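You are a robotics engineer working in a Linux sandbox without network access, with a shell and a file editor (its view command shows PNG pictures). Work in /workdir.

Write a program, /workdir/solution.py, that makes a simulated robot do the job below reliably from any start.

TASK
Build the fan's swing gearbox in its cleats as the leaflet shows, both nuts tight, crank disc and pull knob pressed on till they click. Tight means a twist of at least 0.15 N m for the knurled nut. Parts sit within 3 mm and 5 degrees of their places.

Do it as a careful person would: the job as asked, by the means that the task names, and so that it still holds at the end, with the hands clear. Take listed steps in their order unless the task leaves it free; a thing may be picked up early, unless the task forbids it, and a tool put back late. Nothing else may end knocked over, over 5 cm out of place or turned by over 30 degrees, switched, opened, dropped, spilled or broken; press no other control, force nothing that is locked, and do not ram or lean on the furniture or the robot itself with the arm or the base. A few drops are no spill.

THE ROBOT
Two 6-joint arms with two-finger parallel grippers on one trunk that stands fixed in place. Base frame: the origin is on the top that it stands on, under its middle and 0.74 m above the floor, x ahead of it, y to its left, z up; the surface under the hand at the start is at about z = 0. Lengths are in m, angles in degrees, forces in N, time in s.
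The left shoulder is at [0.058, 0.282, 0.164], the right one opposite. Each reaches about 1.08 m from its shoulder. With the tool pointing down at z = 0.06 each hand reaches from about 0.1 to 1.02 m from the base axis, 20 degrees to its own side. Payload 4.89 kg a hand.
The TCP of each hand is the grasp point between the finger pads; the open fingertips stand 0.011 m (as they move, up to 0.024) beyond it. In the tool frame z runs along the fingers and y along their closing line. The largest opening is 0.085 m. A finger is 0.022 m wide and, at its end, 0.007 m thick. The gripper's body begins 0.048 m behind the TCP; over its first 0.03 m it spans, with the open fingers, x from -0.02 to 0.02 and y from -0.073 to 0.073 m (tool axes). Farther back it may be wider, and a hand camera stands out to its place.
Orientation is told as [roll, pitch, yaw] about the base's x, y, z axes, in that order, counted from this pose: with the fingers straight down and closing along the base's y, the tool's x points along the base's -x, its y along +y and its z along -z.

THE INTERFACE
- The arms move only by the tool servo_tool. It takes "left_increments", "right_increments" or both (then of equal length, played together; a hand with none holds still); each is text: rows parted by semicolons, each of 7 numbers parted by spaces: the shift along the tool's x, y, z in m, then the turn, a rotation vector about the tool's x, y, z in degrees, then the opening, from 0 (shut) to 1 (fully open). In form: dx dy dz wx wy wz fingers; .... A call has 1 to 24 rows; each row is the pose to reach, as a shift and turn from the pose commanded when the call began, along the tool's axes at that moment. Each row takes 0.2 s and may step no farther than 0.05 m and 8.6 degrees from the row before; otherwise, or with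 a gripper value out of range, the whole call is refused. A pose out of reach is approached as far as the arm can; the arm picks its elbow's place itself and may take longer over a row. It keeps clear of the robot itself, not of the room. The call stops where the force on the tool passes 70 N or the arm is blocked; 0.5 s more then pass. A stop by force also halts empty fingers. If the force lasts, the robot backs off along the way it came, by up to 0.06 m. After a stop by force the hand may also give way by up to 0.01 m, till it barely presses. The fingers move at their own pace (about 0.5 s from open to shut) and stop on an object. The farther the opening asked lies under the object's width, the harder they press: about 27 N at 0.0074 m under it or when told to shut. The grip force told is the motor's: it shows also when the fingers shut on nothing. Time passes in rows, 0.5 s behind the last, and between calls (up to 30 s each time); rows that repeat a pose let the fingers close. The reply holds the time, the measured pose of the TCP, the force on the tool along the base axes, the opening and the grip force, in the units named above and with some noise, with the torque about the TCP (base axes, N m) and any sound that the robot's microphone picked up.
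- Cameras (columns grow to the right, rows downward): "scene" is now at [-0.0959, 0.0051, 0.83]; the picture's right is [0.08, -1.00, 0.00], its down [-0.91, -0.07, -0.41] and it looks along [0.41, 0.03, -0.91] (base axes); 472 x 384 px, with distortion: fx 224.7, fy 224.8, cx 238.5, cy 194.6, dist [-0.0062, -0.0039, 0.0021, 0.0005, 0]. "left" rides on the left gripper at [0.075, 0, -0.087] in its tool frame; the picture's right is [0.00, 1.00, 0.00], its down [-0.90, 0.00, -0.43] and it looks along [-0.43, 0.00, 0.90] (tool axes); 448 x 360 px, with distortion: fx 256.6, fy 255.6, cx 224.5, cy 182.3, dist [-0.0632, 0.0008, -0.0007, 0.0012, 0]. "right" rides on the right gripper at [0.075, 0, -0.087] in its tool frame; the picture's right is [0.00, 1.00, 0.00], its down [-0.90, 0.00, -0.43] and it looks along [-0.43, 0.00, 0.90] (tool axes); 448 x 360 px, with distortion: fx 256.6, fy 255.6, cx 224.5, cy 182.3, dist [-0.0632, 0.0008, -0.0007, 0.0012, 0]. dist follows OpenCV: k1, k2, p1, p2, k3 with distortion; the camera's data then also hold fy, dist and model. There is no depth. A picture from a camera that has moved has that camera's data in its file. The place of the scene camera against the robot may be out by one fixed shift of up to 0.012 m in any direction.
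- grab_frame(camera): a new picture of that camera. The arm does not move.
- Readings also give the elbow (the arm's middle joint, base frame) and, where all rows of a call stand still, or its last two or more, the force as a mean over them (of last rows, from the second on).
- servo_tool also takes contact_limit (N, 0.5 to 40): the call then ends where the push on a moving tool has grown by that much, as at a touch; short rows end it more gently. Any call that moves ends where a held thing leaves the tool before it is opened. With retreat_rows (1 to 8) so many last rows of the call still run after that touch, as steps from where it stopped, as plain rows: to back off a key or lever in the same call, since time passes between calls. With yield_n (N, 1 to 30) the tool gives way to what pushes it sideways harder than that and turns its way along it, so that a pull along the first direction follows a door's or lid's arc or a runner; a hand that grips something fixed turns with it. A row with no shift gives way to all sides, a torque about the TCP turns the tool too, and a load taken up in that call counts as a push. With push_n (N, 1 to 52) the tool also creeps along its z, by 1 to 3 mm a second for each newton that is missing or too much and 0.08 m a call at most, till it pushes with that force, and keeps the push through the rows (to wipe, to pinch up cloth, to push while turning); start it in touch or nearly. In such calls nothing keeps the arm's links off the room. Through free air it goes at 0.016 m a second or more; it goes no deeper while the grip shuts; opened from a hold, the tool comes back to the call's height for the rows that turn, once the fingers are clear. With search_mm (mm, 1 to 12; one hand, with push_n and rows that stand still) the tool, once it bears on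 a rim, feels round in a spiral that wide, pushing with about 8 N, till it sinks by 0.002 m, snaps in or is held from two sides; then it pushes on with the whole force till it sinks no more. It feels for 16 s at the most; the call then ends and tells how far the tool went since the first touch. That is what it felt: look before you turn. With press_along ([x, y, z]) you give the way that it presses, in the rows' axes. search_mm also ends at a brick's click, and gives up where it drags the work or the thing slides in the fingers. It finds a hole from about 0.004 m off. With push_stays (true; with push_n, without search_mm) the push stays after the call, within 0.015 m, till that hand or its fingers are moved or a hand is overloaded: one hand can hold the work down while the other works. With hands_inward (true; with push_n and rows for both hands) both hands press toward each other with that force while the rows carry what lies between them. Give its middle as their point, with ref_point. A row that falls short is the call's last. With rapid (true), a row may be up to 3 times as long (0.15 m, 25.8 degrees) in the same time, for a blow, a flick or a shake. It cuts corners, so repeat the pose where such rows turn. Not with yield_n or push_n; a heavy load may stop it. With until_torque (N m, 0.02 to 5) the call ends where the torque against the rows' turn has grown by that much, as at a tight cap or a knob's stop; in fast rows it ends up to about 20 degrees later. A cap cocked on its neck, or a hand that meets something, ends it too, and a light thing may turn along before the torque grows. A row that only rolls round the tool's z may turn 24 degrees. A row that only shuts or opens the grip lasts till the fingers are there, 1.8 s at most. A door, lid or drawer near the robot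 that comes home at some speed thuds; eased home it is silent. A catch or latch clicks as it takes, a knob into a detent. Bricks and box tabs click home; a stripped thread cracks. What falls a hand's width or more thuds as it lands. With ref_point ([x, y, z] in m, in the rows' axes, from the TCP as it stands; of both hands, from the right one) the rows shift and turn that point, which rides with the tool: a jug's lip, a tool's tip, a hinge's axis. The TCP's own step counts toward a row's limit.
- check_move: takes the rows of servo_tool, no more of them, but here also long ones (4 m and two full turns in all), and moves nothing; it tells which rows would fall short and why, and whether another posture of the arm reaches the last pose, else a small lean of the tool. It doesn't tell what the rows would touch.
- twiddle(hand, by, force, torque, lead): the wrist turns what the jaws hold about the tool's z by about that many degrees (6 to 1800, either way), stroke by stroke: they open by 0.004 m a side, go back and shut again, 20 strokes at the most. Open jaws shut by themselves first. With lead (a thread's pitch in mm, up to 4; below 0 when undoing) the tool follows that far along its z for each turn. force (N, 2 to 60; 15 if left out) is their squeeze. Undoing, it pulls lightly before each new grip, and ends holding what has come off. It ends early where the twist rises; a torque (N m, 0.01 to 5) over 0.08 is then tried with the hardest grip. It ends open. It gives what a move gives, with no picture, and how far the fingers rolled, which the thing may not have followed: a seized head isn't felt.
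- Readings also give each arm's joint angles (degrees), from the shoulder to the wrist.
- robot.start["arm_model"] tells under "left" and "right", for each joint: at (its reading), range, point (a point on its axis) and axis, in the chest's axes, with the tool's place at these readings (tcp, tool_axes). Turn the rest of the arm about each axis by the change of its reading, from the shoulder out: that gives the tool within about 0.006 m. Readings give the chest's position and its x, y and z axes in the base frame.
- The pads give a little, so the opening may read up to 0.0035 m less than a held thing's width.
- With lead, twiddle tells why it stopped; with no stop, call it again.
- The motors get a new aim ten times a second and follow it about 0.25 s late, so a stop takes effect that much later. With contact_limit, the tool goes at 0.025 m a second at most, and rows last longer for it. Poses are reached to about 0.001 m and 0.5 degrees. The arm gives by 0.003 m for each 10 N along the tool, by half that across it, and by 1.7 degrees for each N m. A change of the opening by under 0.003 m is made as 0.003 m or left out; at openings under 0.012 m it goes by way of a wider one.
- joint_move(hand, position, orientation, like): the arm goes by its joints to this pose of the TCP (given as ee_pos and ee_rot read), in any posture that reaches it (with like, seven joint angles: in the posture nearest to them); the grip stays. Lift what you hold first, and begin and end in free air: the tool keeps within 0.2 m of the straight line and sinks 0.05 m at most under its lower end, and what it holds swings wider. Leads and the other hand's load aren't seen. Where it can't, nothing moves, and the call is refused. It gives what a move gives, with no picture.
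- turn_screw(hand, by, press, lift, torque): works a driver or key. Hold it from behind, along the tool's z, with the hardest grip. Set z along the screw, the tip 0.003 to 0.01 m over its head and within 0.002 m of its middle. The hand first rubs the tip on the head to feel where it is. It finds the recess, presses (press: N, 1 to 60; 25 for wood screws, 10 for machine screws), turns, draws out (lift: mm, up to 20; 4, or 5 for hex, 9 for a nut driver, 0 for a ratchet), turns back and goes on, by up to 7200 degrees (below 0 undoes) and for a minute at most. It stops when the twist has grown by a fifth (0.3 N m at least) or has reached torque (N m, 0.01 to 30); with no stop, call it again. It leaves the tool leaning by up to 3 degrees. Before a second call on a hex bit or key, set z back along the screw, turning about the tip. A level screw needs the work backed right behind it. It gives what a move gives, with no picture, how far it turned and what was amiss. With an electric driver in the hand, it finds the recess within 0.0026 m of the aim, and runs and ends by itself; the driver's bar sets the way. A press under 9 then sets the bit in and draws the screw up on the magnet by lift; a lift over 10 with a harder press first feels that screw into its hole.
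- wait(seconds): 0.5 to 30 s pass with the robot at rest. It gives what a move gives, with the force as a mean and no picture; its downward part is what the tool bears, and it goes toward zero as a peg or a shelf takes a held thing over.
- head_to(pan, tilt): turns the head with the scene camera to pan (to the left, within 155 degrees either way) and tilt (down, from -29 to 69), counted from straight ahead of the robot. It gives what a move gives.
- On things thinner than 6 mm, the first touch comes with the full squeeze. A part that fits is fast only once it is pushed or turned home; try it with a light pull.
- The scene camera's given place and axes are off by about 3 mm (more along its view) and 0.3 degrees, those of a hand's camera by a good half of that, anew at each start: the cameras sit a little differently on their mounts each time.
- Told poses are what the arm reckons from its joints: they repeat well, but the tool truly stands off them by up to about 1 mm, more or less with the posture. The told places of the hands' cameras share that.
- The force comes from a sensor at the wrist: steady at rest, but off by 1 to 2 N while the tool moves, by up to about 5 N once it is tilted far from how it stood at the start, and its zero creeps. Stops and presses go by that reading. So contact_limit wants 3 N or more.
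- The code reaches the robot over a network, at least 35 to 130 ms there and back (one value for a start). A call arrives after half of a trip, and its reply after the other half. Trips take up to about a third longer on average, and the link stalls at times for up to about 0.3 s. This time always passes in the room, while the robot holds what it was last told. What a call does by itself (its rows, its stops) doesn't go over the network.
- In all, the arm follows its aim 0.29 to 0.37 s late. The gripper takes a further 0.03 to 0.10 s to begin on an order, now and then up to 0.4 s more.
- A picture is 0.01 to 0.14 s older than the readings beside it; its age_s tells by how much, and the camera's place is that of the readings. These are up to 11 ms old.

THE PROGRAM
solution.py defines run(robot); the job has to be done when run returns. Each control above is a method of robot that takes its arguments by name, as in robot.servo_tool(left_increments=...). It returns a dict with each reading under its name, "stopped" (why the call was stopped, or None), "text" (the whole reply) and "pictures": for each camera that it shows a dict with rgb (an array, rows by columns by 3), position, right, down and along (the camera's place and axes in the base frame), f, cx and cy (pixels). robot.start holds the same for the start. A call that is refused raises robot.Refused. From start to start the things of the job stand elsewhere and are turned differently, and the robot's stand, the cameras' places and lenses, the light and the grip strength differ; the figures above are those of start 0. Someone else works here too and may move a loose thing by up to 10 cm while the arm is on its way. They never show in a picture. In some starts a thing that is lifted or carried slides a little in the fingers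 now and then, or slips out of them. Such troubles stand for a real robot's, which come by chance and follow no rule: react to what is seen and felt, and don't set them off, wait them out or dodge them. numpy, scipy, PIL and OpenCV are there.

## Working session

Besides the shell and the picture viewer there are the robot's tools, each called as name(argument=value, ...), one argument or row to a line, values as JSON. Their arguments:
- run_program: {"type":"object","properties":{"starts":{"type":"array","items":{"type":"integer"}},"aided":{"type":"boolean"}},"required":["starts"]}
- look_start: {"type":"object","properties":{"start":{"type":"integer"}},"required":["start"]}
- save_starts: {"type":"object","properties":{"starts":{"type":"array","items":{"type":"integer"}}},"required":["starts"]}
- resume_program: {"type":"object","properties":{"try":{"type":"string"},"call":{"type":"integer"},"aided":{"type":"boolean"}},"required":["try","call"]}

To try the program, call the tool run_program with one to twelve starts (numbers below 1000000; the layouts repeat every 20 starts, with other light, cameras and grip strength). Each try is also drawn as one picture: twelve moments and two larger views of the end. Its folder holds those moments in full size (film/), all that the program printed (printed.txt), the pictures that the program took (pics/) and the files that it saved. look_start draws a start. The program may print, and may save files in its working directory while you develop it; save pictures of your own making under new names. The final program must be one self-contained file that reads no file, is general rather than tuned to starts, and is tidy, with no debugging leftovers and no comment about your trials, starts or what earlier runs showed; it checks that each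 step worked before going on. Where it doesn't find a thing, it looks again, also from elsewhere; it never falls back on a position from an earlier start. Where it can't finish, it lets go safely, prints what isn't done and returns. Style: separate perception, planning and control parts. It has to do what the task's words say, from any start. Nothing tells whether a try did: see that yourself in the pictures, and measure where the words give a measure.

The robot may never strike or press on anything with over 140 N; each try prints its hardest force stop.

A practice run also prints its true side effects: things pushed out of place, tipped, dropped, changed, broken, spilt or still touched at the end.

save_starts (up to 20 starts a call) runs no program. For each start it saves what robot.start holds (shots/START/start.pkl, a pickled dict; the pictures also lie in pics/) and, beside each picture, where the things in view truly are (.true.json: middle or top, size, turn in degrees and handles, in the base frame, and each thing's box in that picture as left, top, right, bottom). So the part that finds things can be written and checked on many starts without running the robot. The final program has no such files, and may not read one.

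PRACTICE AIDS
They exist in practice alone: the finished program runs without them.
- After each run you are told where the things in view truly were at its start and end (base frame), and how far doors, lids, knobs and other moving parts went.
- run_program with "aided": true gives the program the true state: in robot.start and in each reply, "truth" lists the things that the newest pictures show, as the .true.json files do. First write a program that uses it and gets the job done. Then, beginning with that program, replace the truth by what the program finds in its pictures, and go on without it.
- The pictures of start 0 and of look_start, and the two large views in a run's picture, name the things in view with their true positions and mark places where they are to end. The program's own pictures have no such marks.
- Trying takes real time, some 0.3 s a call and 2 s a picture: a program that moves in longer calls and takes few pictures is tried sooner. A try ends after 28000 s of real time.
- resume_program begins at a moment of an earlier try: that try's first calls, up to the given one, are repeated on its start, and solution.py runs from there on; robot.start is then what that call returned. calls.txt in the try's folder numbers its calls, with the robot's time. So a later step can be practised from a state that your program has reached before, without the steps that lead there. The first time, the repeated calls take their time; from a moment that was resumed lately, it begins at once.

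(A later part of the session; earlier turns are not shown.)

```bash
cd /workdir && cat dev/src/4_planning.py dev/src/5_control.py
```

```text
# ======================================================================================================================
# Planning
# ======================================================================================================================

HEADROOM = 10.0       # kept over the tallest thing in travel
PICK_SPARE = 12.0     # by which the fingers are wider than a part when they go for it
RELEASE_SPARE = 5.0   # and when they let it go
MIN_CLEARANCE = 0.6
MAX_YAW = 140.0
MAX_TILT = 15.0       # beyond which a part counts as toppled


def between(start, goal, step):
    """Tool poses up to the goal in steps that a row allows. The wrist never turns the back way round."""
    (lean0, yaw0), (lean1, yaw1) = (lean_and_yaw(pose.R @ FINGERS_DOWN) for pose in (start, goal))
    angle = np.hypot(np.linalg.norm(lean1 - lean0), yaw1 - yaw0)
    count = max(1, int(np.ceil(max(np.linalg.norm(goal.p - start.p) / step, angle / 7.5) - 1e-6)))
    return [Pose(tool_axes(yaw0 + t * (yaw1 - yaw0), lean0 + t * (lean1 - lean0)), start.p + t * (goal.p - start.p))
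            for t in np.arange(1, count + 1) / count]


def routes(start, goal, hanging, floor):
    """Ways up, across and down on which the hanging points stay over the floor: straight, then wider of the robot."""
    level = floor - min((hanging @ pose.R[2]).min() for pose in [start, *between(start, goal, np.inf)])
    first, last = (pose.at_height(max(pose.p[2], level)) for pose in (start, goal))
    yield [first, last, goal]
    across = between(first, last, 20)
    for wider in (60, 120):
        yield [first, across[len(across) // 2].shifted([wider, 0, 0]), last, goal]


def view_poses(target, yaw, distance, floor, leans):
    """Tool poses that point the fingers, and so the camera, at a target: for each lean, away from the robot."""
    for lean in leans:
        axes = tool_axes(yaw, (0, lean, 0))
        pose = Pose(axes, target - axes[:, 2] * distance)
        too_low = floor - pose(hand(FULLY_OPEN).corners)[:, 2].min()
        yield pose.shifted(max(too_low, 0) * axes[:, 2] / axes[2, 2])


class Clutter:
    """The things near a place that the hand must keep off."""

    def __init__(self, bodies, place, level):
        points = np.vstack([body.pose(body.shape.skin) for body in bodies])
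        self.points, self.level = points[np.linalg.norm(points[:, :2] - place[:2], axis=1) < 130], level

    def clearance(self, tool, *openings):
        """How far the hand stays off the things, up to 5 mm; below zero if it meets one, or the board."""
        if min(tool(hand(opening).corners)[:, 2].min() for opening in openings) < self.level + 0.5:
            return -1.0
        local = tool.inverse()(self.points)
        return min(hand(opening).distance(local).min(initial=5.0) for opening in openings)


@dataclass(frozen=True, eq=False)
class Grasp:
    """A way to take a part and put it somewhere: the tool's pose at the pick and the part's pose at the end."""
    grip: Grip
    pick: Pose
    hold: Pose
    spare: float
    cost: float
    goal: Pose = None

    @property
    def put(self):
        return self.goal @ self.hold.inverse()


def holding_poses(body, grip, leans=(0,), shifts=(0,)):
    """Tool poses that hold a part, each with its cost. The fingers close on a level line and lean about it."""
    yaws = np.arange(-135, 136, 15.0)
    if grip.across is not None or body.pose.tilt > MAX_TILT:
        closing = np.cross(UP, body.pose.R[:, 2]) if grip.across is None else body.pose.R @ heading(grip.across)
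        yaws = wrapped(bearing(closing) + np.array([-90, 90] if abs(closing[2]) < 0.2 else []))
    for yaw, lean, shift in itertools.product(yaws[np.abs(yaws) <= MAX_YAW], leans, shifts):
        axes, pads = tool_axes(yaw, heading(yaw + 90) * lean), body.pose(grip.pads)
        tips = pads + 4 * axes[:, 2] + shift * heading(yaw)
        tips[2] = max(tips[2], body.bottom + 1.2 + 11 * abs(axes[2, 0]))
        aside, _, depth = (tips - pads) @ axes
        if abs(aside) < 7.5 and depth > 0:
            cost = abs(yaw) / 90 + abs(aside) / 3 + abs(lean) / 10 + max(0, 3 - depth)
            yield Pose(axes, tips - axes[:, 2] * fingertip(grip.width)), cost


def picks(bench, body, grip, leans=(0,), shifts=(0,)):
    """The grasps, still without a goal, that have room for the fingers where the part is."""
    others, itself = (Clutter(bodies, body.pose.p, bench.level) for bodies in (bench.bodies(without=body), [body]))
    for pose, cost in holding_poses(body, grip, leans, shifts):
        if itself.clearance(pose, grip.width + 2) < 0.3:
            continue
        for spare, penalty in ((min(PICK_SPARE, FULLY_OPEN - grip.width - 2), 0), (RELEASE_SPARE, 2)):
            room = others.clearance(pose, grip.width, grip.width + spare)
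            if room >= MIN_CLEARANCE:
                yield Grasp(grip, pose, pose.inverse() @ body.pose, spare, cost + penalty + (5 - room) / 2)
                break


def fitting_grasps(bench, step):
    """The upright grasps that have room both where the part is and on its seat, the best first."""
    part, body, seat = step.part, bench.loose[step], bench.seat(step)
    if body.pose.tilt > MAX_TILT:
        return []
    at_seat, width = Clutter(bench.bodies(without=body), seat.p, bench.level), part.grip.width
    yaws = np.arange(0, 360, part.period) if part.period else np.arange(0, 360, 15) + body.pose.yaw - seat.yaw
    grasps, rooms = [], {}
    for pick, yaw in itertools.product(picks(bench, body, part.grip, shifts=(0, -3.5, 3.5)), yaws):
        grasp = replace(pick, goal=seat @ placed(yaw=yaw))
        key = put_yaw, _ = round(tool_yaw(grasp.put)), round(grasp.hold.p[0])
        if abs(put_yaw) <= MAX_YAW and key not in rooms:
            rooms[key] = at_seat.clearance(grasp.put, width, width + RELEASE_SPARE)
        if rooms.get(key, -1) >= MIN_CLEARANCE:
            swing = abs(put_yaw - tool_yaw(grasp.pick))
            grasps.append(replace(grasp, cost=grasp.cost + (5 - rooms[key]) + abs(put_yaw) / 180 + swing / 120))
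    return sorted(grasps, key=lambda grasp: grasp.cost)


def free_spots(bench, near, radius, without=None):
    """Bare places on the board, well apart: those roomy enough for a part and the fingers, the nearest first."""
    spots = bench.spots(20, margin=radius + 25)
    room = np.min([np.linalg.norm(spots[:, None, :2] - body.pose(body.shape.corners)[:, :2], axis=2).min(axis=1)
                   if body.shape.radius < 30 else body.distance(spots + 3 * UP) for body in bench.bodies(without)], axis=0)
    chosen = []
    for spot in sorted(spots[room > radius + 28], key=lambda spot: gap(spot, near)):
        if all(gap(spot, other) > 35 for other in chosen):
            chosen.append(spot)
    return chosen


def moving_grasps(bench, step, spots):
    """Grasps, leaning if need be, that set a part down at one of the spots; the best first.

    The part ends upright and turned as on its seat, as far as the wrist allows. One that lies upside down is first laid
    on its side.
    """
    part, body = step.part, bench.loose[step]
    tilt = body.pose.tilt
    leans = (0, -15, 15, -25, 25) if tilt < MAX_TILT else np.arange(-60, 61, 7.5)
    left_over = 0 if tilt < 150 else min((y for _, y in part.topples), key=lambda y: abs(y - 90))
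    clutters = [Clutter(bench.bodies(without=body), spot, bench.level) for spot in spots]
    grasps = []
    for rank, grip in enumerate(part.grips):
        for pick in picks(bench, body, grip, leans, (0, -4, 4, -7, 7) if tilt < MAX_TILT else (0,)):
            righting = lean_and_yaw(body.pose.R)[0] if tilt < 150 else pick.pick.R[:, 1] * (tilt - left_over)
            axes = turn(*-righting) @ body.pose.R
            wanted = wrapped(bench.seat(step).yaw - lean_and_yaw(axes)[1], part.period) if part.period else 0
            yaw = tool_yaw(Pose(axes @ pick.hold.R.T, spots[0]))
            swings = [np.clip(yaw + wanted, -MAX_YAW, MAX_YAW) - yaw] if tilt < MAX_TILT else np.arange(-135, 136, 45) - yaw
            for swing, (place, spot) in itertools.product(swings, enumerate(spots)):
                grasp = replace(pick, goal=placed(*spot) @ part.shape.resting(turn(z=swing) @ axes))
                if clutters[place].clearance(grasp.put, grip.width, grip.width + PICK_SPARE) >= MIN_CLEARANCE:
                    awkward = (180 - grasp.put.tilt) / 10 + abs(swing - wanted) / 90
                    grasps.append(replace(grasp, cost=grasp.cost + rank + place + awkward))
    return sorted(grasps, key=lambda grasp: grasp.cost)


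# ======================================================================================================================
# Control
# ======================================================================================================================

MAX_ROWS = 24


def tool_pose(reply, side):
    axes = Rotation.from_euler("xyz", reply[f"{side}_ee_rot"], degrees=True).as_matrix() @ FINGERS_DOWN
    return Pose(axes, np.array(reply[f"{side}_ee_pos"], float) * 1000)


class Arm:
    """One arm with its camera. `aim` is the pose last commanded, `pose` the one last measured."""

    def __init__(self, robot, side):
        self.robot, self.side = robot, side
        self.sign = 1 if side == "left" else -1
        self.clicked = False
        self.read(robot.start)
        self.aim, self.opening = self.pose, min(self.width, FULLY_OPEN)
        self.camera = Camera(robot.start["pictures"][side], self.pose)

    def read(self, reply):
        self.pose = tool_pose(reply, self.side)
        self.width = reply[f"{self.side}_gripper_width"] * 1000
        self.force = np.array(reply[f"{self.side}_force"], float)
        self.clicked |= bool(re.search(r"^heard:.*(snap|click)", reply["text"], re.MULTILINE))
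        return reply.get("stopped")

    def rows(self, poses):
        steps = [self.aim.inverse() @ pose for pose in poses]
        rows = [[*step.p / 1000, *rotation_vector(step.R), self.opening / FULLY_OPEN] for step in steps]
        return {f"{self.side}_increments": ";".join(" ".join(f"{value:.6f}" for value in row) for row in rows)}

    def reaches(self, *poses):
        """Whether the arm can go through these poses in straight lines."""
        corners = [pose for a, b in zip((self.aim, *poses), poses)
                   for pose in (between(a, b, 1e6)[len(between(a, b, 1e6)) // 2], b)]
        try:
            return "every row is in reach" in self.robot.check_move(**self.rows(corners))["text"]
        except self.robot.Refused:
            return False

    def play(self, poses, **options):
        """Plays the poses as rows and tells why the arm stopped, if it did."""
        for first in range(0, len(poses), MAX_ROWS):
            start, goal = self.aim, poses[first:first + MAX_ROWS][-1]
            stopped = self.read(self.robot.servo_tool(**self.rows(poses[first:first + MAX_ROWS]), **options))
            self.aim = goal
            if stopped and "row's line" in stopped:
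                way = unit(goal.p - start.p)
                self.aim = Pose(goal.R, start.p + way * (way @ (self.pose.p - start.p)))
            shift, angle = self.pose.off(self.aim)
            if shift > 4 or angle > 2:
                self.aim = self.pose
            if stopped:
                return stopped
        return None

    def move(self, *goals, step=40.0, rest=1, **options):
        poses = [pose for a, b in zip((self.aim, *goals), goals) for pose in between(a, b, step)]
        return self.play(poses + poses[-1:] * rest, **options)

    def set_fingers(self, opening):
        self.opening = float(np.clip(opening, 0, FULLY_OPEN))
        self.play([self.aim])

    def settle(self, goal, point=(0, 0, 0)):
        """Goes to the goal and trims the aim, in the steps that the motors take, till a point of the tool is right."""
        if self.move(goal):
            return False
        for _ in range(4):
            twist = np.round(rotation_vector(goal.R @ self.pose.R.T) * 1.4) / 2
            shift = np.round((goal(point) - Pose(turn(*twist) @ self.pose.R, self.pose.p)(point)) * 0.85)
            if not twist.any() and not shift.any():
                break
            self.move(Pose(turn(*twist) @ self.aim.R, self.aim.p + shift))
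        return True

    def descend(self, depth, limit, step=1.0):
        """Goes straight down and tells whether something stopped it with a push of `limit`."""
        return bool(self.move(self.aim.shifted(-depth * UP), step=step, contact_limit=limit))

    def rise(self, height, step=5.0):
        return self.move(self.aim.shifted(height * UP), step=step, rest=0)

    def twiddle(self, by, lead, torque):
        """Turns what is between the jaws. Gives how far they rolled and why they stopped; they end open."""
        reply = self.robot.twiddle(hand=self.side, by=by, force=15, torque=torque, lead=lead)
        stopped = self.read(reply)
        self.aim, self.opening = self.pose, min(self.width, FULLY_OPEN)
        return abs(float(reply.get("fingers rolled", 0))), stopped

    def look(self, board):
        picture = self.robot.grab_frame(camera=self.side)["pictures"][self.side]
        return View(picture, self.camera, self.pose.p, self.width, board)
```

```bash
cd /workdir && cat dev/src/6_job.py; cat dev/wrap.py; cat dev/odd.py; cat dev/build.sh
```

```text
# ======================================================================================================================
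# The job
# ======================================================================================================================

NUT_PITCH = 0.8
NUT_TORQUE = 0.25
TRIES = 10
FEELING = [(0, 0), (0, 0), (1, 0), (-1, 0), (0, 1), (0, -1), (2, 1), (-2, -1), (-1, 2), (1, -2), (2, -1), (-2, 1)]


class Builder:
    """Works through the leaflet, one arm at a time; the other waits over its end of the board."""

    def __init__(self, robot):
        self.arms = [Arm(robot, "left"), Arm(robot, "right")]
        self.arm = None
        self.bench = None
        self.frames = {}    # for each arm, where it reckons the cleats to be
        self.held = None    # the part in the fingers, in the tool's frame
        self.grip = None    # by which it is held
        self.done = []

    # ---- Getting about

    @property
    def floor(self):
        return max(body.top for body in self.bench.bodies()) + HEADROOM

    def route(self, goal):
        """A way to the goal, over everything, that the arm can go; None if there is none."""
        arm, hanging = self.arm, hand(round(min(self.arm.width, FULLY_OPEN))).corners
        if self.held:
            hanging = np.vstack([hanging, self.held.pose(self.held.shape.corners)])
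        return next((way for way in routes(arm.aim, goal, hanging, self.floor) if arm.reaches(*way)), None)

    def travel(self, goal):
        way = self.route(goal)
        return way is not None and not self.arm.move(*way)

    def park(self):
        side = self.bench.cleats.pose.p[1] + self.arm.sign * 300
        if not any(self.travel(Pose(tool_axes(0), np.array([x, side, 300.0]))) for x in (430, 480, 380)):
            raise Unfinished(f"the {self.arm.side} arm cannot get out of the way")

    def use(self, arm):
        if arm is not self.arm:
            if self.arm:
                self.park()
            self.arm = arm
            self.bench.shift_to(self.frames.get(arm, self.bench.cleats.pose))

    def arms_for(self, place):
        """Both arms, first the one on whose side a place lies."""
        return self.arms if place[1] > self.bench.case.pose.p[1] else self.arms[::-1]

    # ---- Looking

    def look(self):
        return self.arm.look(self.bench.spots(8))

    def look_at(self, target, yaws, distance=55, leans=(0, 15, 30)):
        """Pictures of a target from those of the yaws that the arm can reach."""
        if self.arm.opening < FULLY_OPEN:
            self.arm.set_fingers(FULLY_OPEN)
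        yaws = sorted(yaws, reverse=tool_yaw(self.arm.aim) > 0)
        return [self.look() for yaw in yaws
                if any(self.travel(pose) for pose in view_poses(target, yaw, distance, self.floor, leans))]

    def survey(self, distance=170):
        """Pictures of the working arm's half of the board."""
        frame, views = self.bench.cleats.pose, []
        toward = self.arm.sign * np.sign(frame.R[1, 0])
        for x, y, yaw in ((70, 50, 0), (100, 160, -30), (210, 140, 40), (225, 45, 0), (160, 40, -60)):
            views += self.look_at(frame([toward * x, y, 0]), [yaw * self.arm.sign], distance, (8, 20, 30))
        return views

    def find_bench(self):
        """Looks down from high up, farther and farther out, till the case shows."""
        table, views = grid(placed(z=20), (150, 600), (-280, 280), 8), []
        for arm in self.arms:
            arm.set_fingers(FULLY_OPEN)
        for x, y in ((300, 220), (450, 130), (300, 60), (520, 300)):
            for arm in self.arms:
                aside = Pose(tool_axes(0), np.array([430, arm.sign * 290, max(320, arm.pose.p[2])]))
                if arm.reaches(aside):
                    arm.move(aside)
            for arm in self.arms:
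                aside, pose = arm.aim, Pose(tool_axes(0, (0, 15, 0)), np.array([x, arm.sign * y, 310.0]))
                if arm.reaches(pose) and not arm.move(pose):
                    views.append(arm.look(table))
                    arm.move(aside)
            pose = find_case(views) if views else None
            if pose:
                return Bench(pose)
        raise Unfinished("the case was not found")

    def feel_board(self):
        """The board's height, by a touch of the shut fingers on a bare spot."""
        arm, bench = self.arm, self.bench
        arm.set_fingers(0)
        for spot in free_spots(bench, bench.case.pose([0, 0, 0]) + [60, arm.sign * 30, 0], 15):
            if self.travel(Pose(tool_axes(0), spot + (fingertip(0) + 40) * UP)):
                touched = arm.descend(34, 5, step=3) or arm.descend(12, 4, step=0.7)
                height = arm.pose.p[2] - fingertip(0)
                arm.rise(70, step=20)
                if touched and abs(height - bench.level) < 3:
                    return height
        raise Unfinished("the board is not where it seemed")

    def prepare(self):
        """Finds the case and the parts, and calibrates each arm with its camera."""
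        self.bench = bench = self.find_bench()
        for arm in self.arms[::-1]:
            self.use(arm)
            views = self.look_at(bench.case.pose([0, 0, 15]), (-70, 0, 70), 90)
            views += self.look_at(bench.case.pose([0, 0, 15]), (0,), 105, (22,))
            bench.shift_to(calibrate(views, bench.case.pose))
            wide = self.survey()
            bench.shift_to(calibrate(views + wide, bench.case.pose))
            bench.discover(wide)
            self.frames[arm] = calibrate(views + wide, bench.case.pose, self.feel_board())
            bench.shift_to(self.frames[arm])

    def measure(self, step, arm):
        """Measures a loose part from close by, and notes what has moved around it. None if the arm gets no view."""
        self.use(arm)
        views = self.look_at(self.bench.loose[step].centre, (-50, 0, 50))
        if len(views) < 2:
            return None
        found = self.bench.confirm(views, step) is not None
        self.bench.discover(views)
        return found and step in self.bench.loose

    def locate(self, step):
        """Finds and measures the step's part, searching ever more widely if it is not where it was."""
        bench, surveys = self.bench, 0
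        for _ in range(10):
            if step in bench.loose:
                near, far = self.arms_for(bench.loose[step].centre)
                found = self.measure(step, near)
                if found or (found is None and self.measure(step, far)):
                    return
            elif surveys < 4:
                self.use(self.arms[self.arm is self.arms[0]] if surveys % 2 else self.arm)
                if surveys == 2:
                    bench.dropped.add(step)
                bench.discover(self.survey(distance=170 if surveys < 2 else 120))
                surveys += 1
        raise Unfinished(f"the {step.part.name} was not found")

    def sits(self, step, proud=0.0, yaws=(-50, 0, 50)):
        """Looks at the case and notes where the step's part is. True if that is its seat, or at most `proud` over it."""
        bench = self.bench
        views = self.look_at(bench.case.pose([0, 0, 25]), yaws)
        if not views:
            raise Unfinished("the case cannot be looked at")
        bench.loose.pop(step, None)
        bench.fitted.pop(step, None)
        bench.follow_case(views)
        body, seat = bench.on_seat(views, step), bench.seat(step)
        if body is None:
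            bench.dropped.add(step)
            return False
        shift, angle = body.pose.off(seat.at_height(min(body.pose.p[2], seat.p[2] + proud)))
        right = shift < 2.2 and angle < 4.5
        (bench.fitted if right else bench.loose)[step] = body
        return right

    # ---- Handling

    def first_in_reach(self, grasps):
        """The first of the grasps whose pick and put the working arm reaches."""
        known = {}

        def in_reach(pose):
            key = tuple(np.round([*pose.p / 10, *pose.R[:2].ravel() * 10]))
            if key not in known:
                known[key] = self.route(pose) is not None
            return known[key]

        return next((grasp for grasp in grasps if in_reach(grasp.pick) and in_reach(grasp.put)), None)

    def holds(self):
        return abs(self.arm.width - self.grip.width) < 2.8

    def let_go(self, opening):
        self.arm.set_fingers(opening)
        self.held = None
        self.arm.rise(12, step=3)
        self.arm.rise(max(0, self.floor + fingertip(0) - self.arm.pose.p[2]), step=20)

    def still_there(self, step):
        """A last look from over the part, since it may have been moved while the arm was on its way."""
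        views, known = [self.look()], self.bench.loose[step]
        others = self.bench.bodies(without=known)
        body = Body(known.shape, known.pose)
        fit(views, [body], (1, 1, 0.1, 0, 0, 1), others)
        return edge_support(views, body, others) > 0.3 and gap(body.pose.p, known.pose.p) < 2.5 \
            and not has_gone(views, step.part, known)

    def take(self, step, grasp, wary=True):
        """Takes the part and lifts it. False if it was not there to be taken, or did not stay in the fingers."""
        arm, body, self.grip = self.arm, self.bench.loose[step], grasp.grip
        opening = grasp.grip.width + grasp.spare
        arm.set_fingers(opening)
        above = grasp.pick.at_height(max(self.floor + fingertip(0), grasp.pick.p[2] + 10))
        if not self.travel(above) or (wary and not self.still_there(step)):
            return False
        if arm.descend(above.p[2] - grasp.pick.p[2] - 1, 6, step=3) or not arm.settle(grasp.pick, grasp.hold.p):
            self.let_go(opening)
            return False
        hold = arm.pose.inverse() @ body.pose
        arm.set_fingers(grasp.grip.width - 9)
        if not self.holds():
            self.let_go(max(arm.width + RELEASE_SPARE, opening))
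            return False
        if grasp.grip.across is not None:  # Flat faces square up between the pads.
            hold = Pose(grasp.hold.R, hold.p)
        self.held = Body(body.shape, hold.shifted([0, -hold(grasp.grip.pads)[1], 0]))
        del self.bench.loose[step]
        return not arm.rise(12, step=3) and not arm.move(arm.aim.shifted(15 * UP)) and self.holds()

    def gauge(self, gripped):
        """Measures the part in the fingers. False if it no longer sits about as it was gripped."""
        if not self.holds():
            return False
        hold, support = measure_hold(self.look(), self.held.shape, gripped, gripped(self.grip.pads))
        if support > 0.3:
            self.held.pose = hold
        shift, angle = hold.off(gripped)
        return support > 0.3 and shift < 2.5 and angle < 7

    def lower(self, step, goal):
        """Lowers the held part onto its seat, feeling round where it does not go in at once."""
        arm, part, gripped = self.arm, step.part, self.held.pose
        rest = goal.shifted(part.proud * UP)
        over = part.lead - part.proud + 3
        if not self.gauge(gripped) or not self.travel(rest.shifted((over + 8) * UP) @ self.held.pose.inverse()):
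            return False
        for x, y in FEELING:
            if not self.gauge(gripped):
                return False
            hold = self.held.pose
            arm.settle(rest.shifted([x, y, over]) @ hold.inverse(), hold.p)
            unloaded = arm.force[2]
            arm.descend(over + 1.5, part.push, step=0.7 if over < 22 else 1.5)
            left = arm.pose(hold.p)[2] - rest.p[2]
            if left < 1.3 and arm.force[2] - unloaded < part.push:
                return self.holds()
            arm.move(arm.aim.at_height(arm.pose.p[2] + over + 2 - left), step=3)
        return False

    def set_down(self, step, goal):
        """Sets the held part down on the board by touch."""
        arm, hold = self.arm, self.held.pose
        if not self.travel(goal.shifted(25 * UP) @ hold.inverse()) or not self.holds():
            return False
        arm.descend(15, 5, step=3) or arm.descend(18, 4)
        self.bench.loose[step] = Body(step.part.shape, (arm.pose @ hold).at_height(goal.p[2]))
        self.let_go(self.grip.width + PICK_SPARE)
        return True

    def put_aside(self, step):
        """Frees the hand. A part that has left it may have dropped onto its seat, so it is sought there first."""
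        arm, bench, shape = self.arm, self.bench, step.part.shape
        if self.held and self.holds():
            pose = arm.pose @ self.held.pose
            axes = turn(z=pose.yaw) if pose.tilt < 40 else pose.R
            spots = free_spots(bench, pose.p + [80, arm.sign * 40, 0], shape.radius)
            if any(self.holds() and self.set_down(step, placed(*spot) @ shape.resting(axes)) for spot in spots):
                return
            if self.holds():
                raise Unfinished(f"there is no place to set the {step.part.name} down")
        if self.held:
            self.let_go(max(arm.width, self.grip.width) + RELEASE_SPARE)
            bench.loose[step] = Body(shape, bench.seat(step))

    def move_away(self, step, side):
        """Moves a loose part to a free spot on one side of the case. False if the working arm has no way to do so."""
        bench, body = self.bench, self.bench.loose[step]
        spots = free_spots(bench, bench.case.pose.p + [90, side * 70, 0], body.shape.radius, without=body)
        spots = [spot for spot in spots if self.arms_for(spot)[0].sign == side][:3]
        grasp = self.first_in_reach(moving_grasps(bench, step, spots)) if spots else None
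        if grasp and not (self.take(step, grasp) and self.set_down(step, grasp.goal)):
            self.put_aside(step)
        return grasp is not None

    def rearrange(self, step):
        """Makes way for a part that cannot go straight to its seat: moves it to a free spot, or else a neighbour."""
        bench, arm, place = self.bench, self.arm, self.bench.loose[step].centre
        seated = Body(step.part.shape, bench.seat(step))
        side = arm.sign if any(self.route(pose) for pose, _ in holding_poses(seated, step.part.grip)) else -arm.sign
        if self.move_away(step, side):
            return
        near = sorted((gap(body.centre, place) - body.shape.radius, LEAFLET.index(other))
                      for other, body in bench.loose.items() if other is not step)
        options = [(LEAFLET[index], arm) for distance, index in near if distance < 50]
        for other, mover in options + [(step, self.arms[arm is self.arms[0]])]:
            if other in bench.loose and self.measure(other, mover) and self.move_away(other, side):
                return
        raise Unfinished(f"the {step.part.name} cannot be taken where it lies")

    # ---- Fastening

    def tighten(self, step):
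        """Runs a nut down till it stops against the torque; one that binds early is backed off and started anew."""
        arm, part, seat = self.arm, step.part, self.bench.seat(step)
        width, proud = part.grip.width, self.bench.fitted[step].pose.p[2] - seat.p[2]
        arm.set_fingers(width + PICK_SPARE)
        poses = [grasp.pick for grasp in sorted(picks(self.bench, self.bench.fitted[step], part.grip), key=lambda g: g.cost)]
        pose = next((pose for pose in poses if self.travel(pose.shifted(25 * UP))), None)
        tight = False
        if pose and not arm.descend(24, 6, step=3):
            for _ in range(8):
                arm.settle(Pose(pose.R, seat([0, 0, proud + part.grip.tip]) + fingertip(width) * UP))
                rolled, stopped = arm.twiddle(1080, NUT_PITCH, NUT_TORQUE)
                proud = max(0.0, proud - rolled / 360 * NUT_PITCH)
                tight = "torque asked for" in (stopped or "")
                if tight and proud < 2.5:
                    break
                if tight:
                    arm.twiddle(-(part.proud - proud) / NUT_PITCH * 360 - 90, -NUT_PITCH, 2 * NUT_TORQUE)
                    arm.set_fingers(width + PICK_SPARE)
                    proud, tight = part.proud, False
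        self.let_go(width + PICK_SPARE)
        return tight

    def press(self, most):
        """Presses down by short steps till a part clicks, or the push reaches `most`."""
        arm, unloaded = self.arm, self.arm.force[2]
        for _ in range(int(most / 5) + 3):
            if arm.clicked or arm.force[2] - unloaded > most:
                break
            arm.move(arm.aim.shifted(-2 * UP), step=1)
        arm.move(arm.aim.at_height(arm.pose.p[2]), step=2)

    def press_on_top(self, step):
        """Presses a part home with the shut fingertips, beside the crank pin where there is one."""
        arm = self.arm
        top = self.bench.seat(step)([-4, 0, 13.8] if step.part is CRANK_DISC else [0, 0, 30])
        arm.set_fingers(0)
        if self.travel(Pose(tool_axes(wrapped(self.bench.case.pose.yaw + 90, 180)), top + (fingertip(0) + 12) * UP)):
            if arm.descend(14, 5):
                self.press(40)
            arm.rise(30)
        return arm.clicked

    # ---- The steps

    def bring(self, step, wary):
        """One try at bringing a measured part to its seat. A snap fit is pressed before the fingers let it go."""
        part = step.part
        grasp = self.first_in_reach(fitting_grasps(self.bench, step))
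        if grasp is None:
            self.rearrange(step)
        elif self.take(step, grasp, wary) and self.lower(step, grasp.goal):
            if part.fastening == "snap":
                self.press(22)
            self.bench.loose[step] = Body(part.shape, self.bench.seat(step))
            self.let_go(part.grip.width + RELEASE_SPARE)
        else:
            self.put_aside(step)

    def seat_part(self, step):
        """Brings the part to its seat, again and again till it is seen to sit there."""
        bench, part = self.bench, step.part
        for attempt in range(TRIES):
            if not bench.is_near_seat(step):
                self.locate(step)
            self.arm.clicked = False
            self.bring(step, wary=attempt < TRIES / 2)
            if bench.is_near_seat(step) and (self.sits(step, part.proud) or self.sits(step, part.proud, (-80, -25, 25, 80))):
                return
            if self.arm.clicked and part.fastening == "snap":
                raise Unfinished(f"the {part.name} has clicked but does not sit right")
        raise Unfinished(f"the {part.name} would not go on")

    def fasten(self, step):
        """Makes a seated part fast, if it is one that is and has not clicked yet."""
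        part = step.part
        if not part.fastening or (part.fastening == "snap" and self.arm.clicked):
            return
        make_fast = self.tighten if part.fastening == "thread" else self.press_on_top
        if not any(make_fast(step) for _ in range(3)):
            raise Unfinished(f"the {part.name} could not be made fast")
        if not (self.sits(step) or self.sits(step, yaws=(-80, -25, 25, 80))):
            raise Unfinished(f"the {part.name} is fast but does not sit right")

    def build(self):
        self.prepare()
        for step in LEAFLET:
            self.seat_part(step)
            self.fasten(step)
            self.done.append(step)
            print(f"{step.part.name}: fitted")

    def withdraw(self):
        """Leaves the hands empty and clear of the work."""
        if self.held:
            self.put_aside(next(step for step in LEAFLET if step.part.shape is self.held.shape))
        if self.arm:
            self.park()


def run(robot):
    builder = Builder(robot)
    for stage in (builder.build, builder.withdraw):
        try:
            stage()
        except (Unfinished, robot.Refused) as trouble:
            print(f"Stopped: {trouble}.")
    left = [step.part.name for step in LEAFLET if step not in builder.done]
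    print("Not done: " + ", ".join(left) + "." if left else "The gearbox is built.")


# ---- development wrapper (logs pictures and truth)
import pickle as _pk, time as _tm
np.set_printoptions(precision=1,suppress=True,linewidth=200)
_L=open('log.txt','w')
def _say(*a): print('%4.0f v%03d'%(_R.last['t'],_R.n-1),*a,file=_L,flush=True)
class _Log:
    def __init__(s,r): s._r=r; s.start=r.start; s.Refused=r.Refused; s.n=0; s.last=r.start; s.truth=[]; s.calls=0; _pk.dump(r.start,open('start.pkl','wb'))
    def __getattr__(s,name):
        f=getattr(s._r,name)
        def call(**kw):
            s.calls+=1
            rep=f(**kw)
            if name=='grab_frame':
                c=kw['camera']; s.truth=rep.get('truth') or []
                _pk.dump({'pic':rep['pictures'][c],'side':c,'pos':s.last[c+'_ee_pos'],'rot':s.last[c+'_ee_rot'],'w':s.last[c+'_gripper_width'],'truth':s.truth,'t':s.last['t'],'call':s.calls,'mount':[(a.camera.mount.R,a.camera.mount.p) for a in _B.arms if a.side==c][0],'held':_B.held and (_B.held.pose.R,_B.held.pose.p)},open('v%03d.pkl'%s.n,'wb')); s.n+=1
            elif 'left_ee_pos' in rep:
                s.last=rep
                ex=[l[:150] for l in rep['text'].split('\n') if not l.startswith(('t:','left','right','chest','head','strokes')) and 'changed by as much as was asked' not in l]
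                if ex: _say('   >>',name,s.calls,ex)
            return rep
        return call
def _tr(name,near):
    T=[t for t in _R.truth if name in t['name']]
    if not T: return ''
    t=min(T,key=lambda t:np.hypot(*(np.array(t['centre'][:2])*1000-near[:2])))
    return ' TRUE %s z%d yaw %d tilt %d'%([round(v*1000) for v in t['centre'][:2]],round(t['foot_top_z'][0]*1000),t['yaw'],t['tilt'])
def _ps(p): return '%s yaw %.1f tilt %.1f'%(p.p,p.yaw,p.tilt)
def _hook(owner,name,after):
    f=owner[name] if isinstance(owner,dict) else getattr(owner,name)
    def g(*a,**k):
        r=f(*a,**k); after(r,*a,**k); return r
    if isinstance(owner,dict): owner[name]=g
    else: setattr(owner,name,g)
def _q(views,b,col,others): return 'e%.2f c%.2f b%.2f'%(edge_support(views,b,others),colour_share(views,col,b.pose(b.shape.core)[None])[0],bare_share(views,b.surroundings()[None])[0])
_hook(globals(),'calibrate',lambda r,v,*a:len(a)>1 and _say('calib',_ps(r),'was z %.1f'%a[0].p[2],(v[0].camera.told.inverse()@v[0].camera.mount).p,len(v)))
_known={}
def _disc(r,s,v):
    global _known
    now={st.part.name.split()[-1]+str(LEAFLET.index(st)):b for st,b in s.loose.items()}
    new={k:b.pose.p[:2].round().astype(int).tolist()+([round(b.pose.tilt)] if b.pose.tilt>5 else []) for k,b in now.items() if _known.get(k) is not b}; gone=[k for k in _known if k not in now]
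    if new or gone or len(v)>3: _say('discover',new,'gone',gone)
_d0=Bench.discover
def _d(s,v):
    global _known; _known={st.part.name.split()[-1]+str(LEAFLET.index(st)):b for st,b in s.loose.items()}; _d0(s,v); _disc(None,s,v)
Bench.discover=_d
_hook(Bench,'confirm',lambda r,s,v,st:_say('confirm',st.part.name,len(v),r and _ps(r.pose)+' '+_q(v,r,st.part.colour,s.bodies())+_tr(st.part.name,r.pose.p)))
_hook(Bench,'on_seat',lambda r,s,v,st:_say('misfit',st.part.name,r and '%s %.1fdeg e%.2f c%.2f'%((s.seat(st).inverse()@r.pose).p,r.pose.off(s.seat(st))[1],edge_support(v,r,s.bodies()),colour_share(v,st.part.colour,r.core[None])[0]),'case',(s.cleats.pose.inverse()@s.case.pose).p[:2],'%.1f'%wrapped(s.case.pose.yaw-s.cleats.pose.yaw,180),_tr(st.part.name,s.seat(st).p)))
_nm=lambda sh:[st.part.name for st in LEAFLET if st.part.shape is sh][0]
_hook(globals(),'measure_hold',lambda r,v,sh,h,p:_say('  hold d',r[0].p-h.p,rotation_vector(r[0].R@h.R.T),'e%.2f'%r[1],'est',_ps(v.tool@r[0]),_tr(_nm(sh),v.tool.p)))
_hook(Builder,'take',lambda r,s,st,g,w=0:_say('take',r,st.part.name,'yaw %.0f -> %.0f'%(tool_yaw(g.pick),tool_yaw(g.put)),'lean %.0f -> %.0f'%(180-g.pick.tilt,180-g.put.tilt),'hold',g.hold.p,'w %.1f'%s.arm.width,'call',_R.calls))
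_hook(Arm,'descend',lambda r,s,d,l,step=1:l>=8 and _B.held and _say('  descend',r,'foot',(_B.bench.case.pose.inverse()@s.pose@_B.held.pose).p,'F',s.force))
for _n in('lower','rearrange','put_aside','press_on_top','tighten','still_there','set_down'): _hook(Builder,_n,lambda r,s,*a,_n=_n:(r is not True or _n=='press_on_top') and _say(_n,r,'call',_R.calls))
_hook(Builder,'fasten',lambda r,s,st:_say('built',st.part.name,'call',_R.calls))
_init=Builder.__init__
def _i(s,r):
    global _B; _B=s; _init(s,r)
Builder.__init__=_i
_run=run
def run(robot):
    global _R; _R=_Log(robot); t=_tm.time(); c=_tm.process_time()
    import io,contextlib
    out=io.StringIO()
    with contextlib.redirect_stdout(out): _run(_R)
    _say(out.getvalue().replace(': fitted\n',', ')); print(out.getvalue().split('fitted\n')[-1],'real %.0f cpu %.0f'%(_tm.time()-t,_tm.process_time()-c))
import sys,re,numpy as np
# prints only the unusual lines of logs
for run in sys.argv[1:]:
    print('==',run); nd=0
    for l in open(run+'/log.txt'):
        l=l.rstrip(); v=[float(x) for m in re.findall(r'\[([-\d. e]+)\]',l) for x in m.split()]
        e=re.search(r' e(\d\.\d\d)',l); e=float(e.group(1)) if e else 1
        if 'hold d' in l: odd=max(map(abs,v[:3]))>1.6 or max(map(abs,v[3:6]))>4.5 or e<0.45
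        elif 'misfit' in l: odd='None' in l or np.linalg.norm(v[:3])>1.3 or e<0.48 or float(re.search(r'([\d.]+)deg',l).group(1))>3.3
        elif 'confirm' in l: odd='None' in l or e<0.48 or float(re.search(r' c([\d.]+)',l).group(1))<0.42 or float(re.search(r' b([\d.]+)',l).group(1))<0.6
        elif 'descend' in l: nd+=1; odd='True' in l or nd>1 or v[-1]>9
        elif 'take' in l: nd=0; odd='take True' not in l
        elif 'discover' in l: odd=int(l[6:9] if l[5]=='v' else 99)>19
        elif 'calib' in l: odd=False
        elif '>>' in l: odd=not re.search(r"\['fingers rolled: (9\d\d|10\d\d).0'\]|\['heard: snap'\]|\d\.0', 'stopped: the twist at the wrist rose to the torque asked",l)
        elif 'built' in l or not l: odd=False
        else: odd=True
        if odd: print(l[:200])
cd /workdir; if [ "$1" = clean ]; then cat dev/src/*.py > solution.py; else cat dev/src/*.py dev/wrap.py > solution.py; fi; python -m py_compile solution.py && (python -m pyflakes solution.py 2>/dev/null | head -5; true)
```

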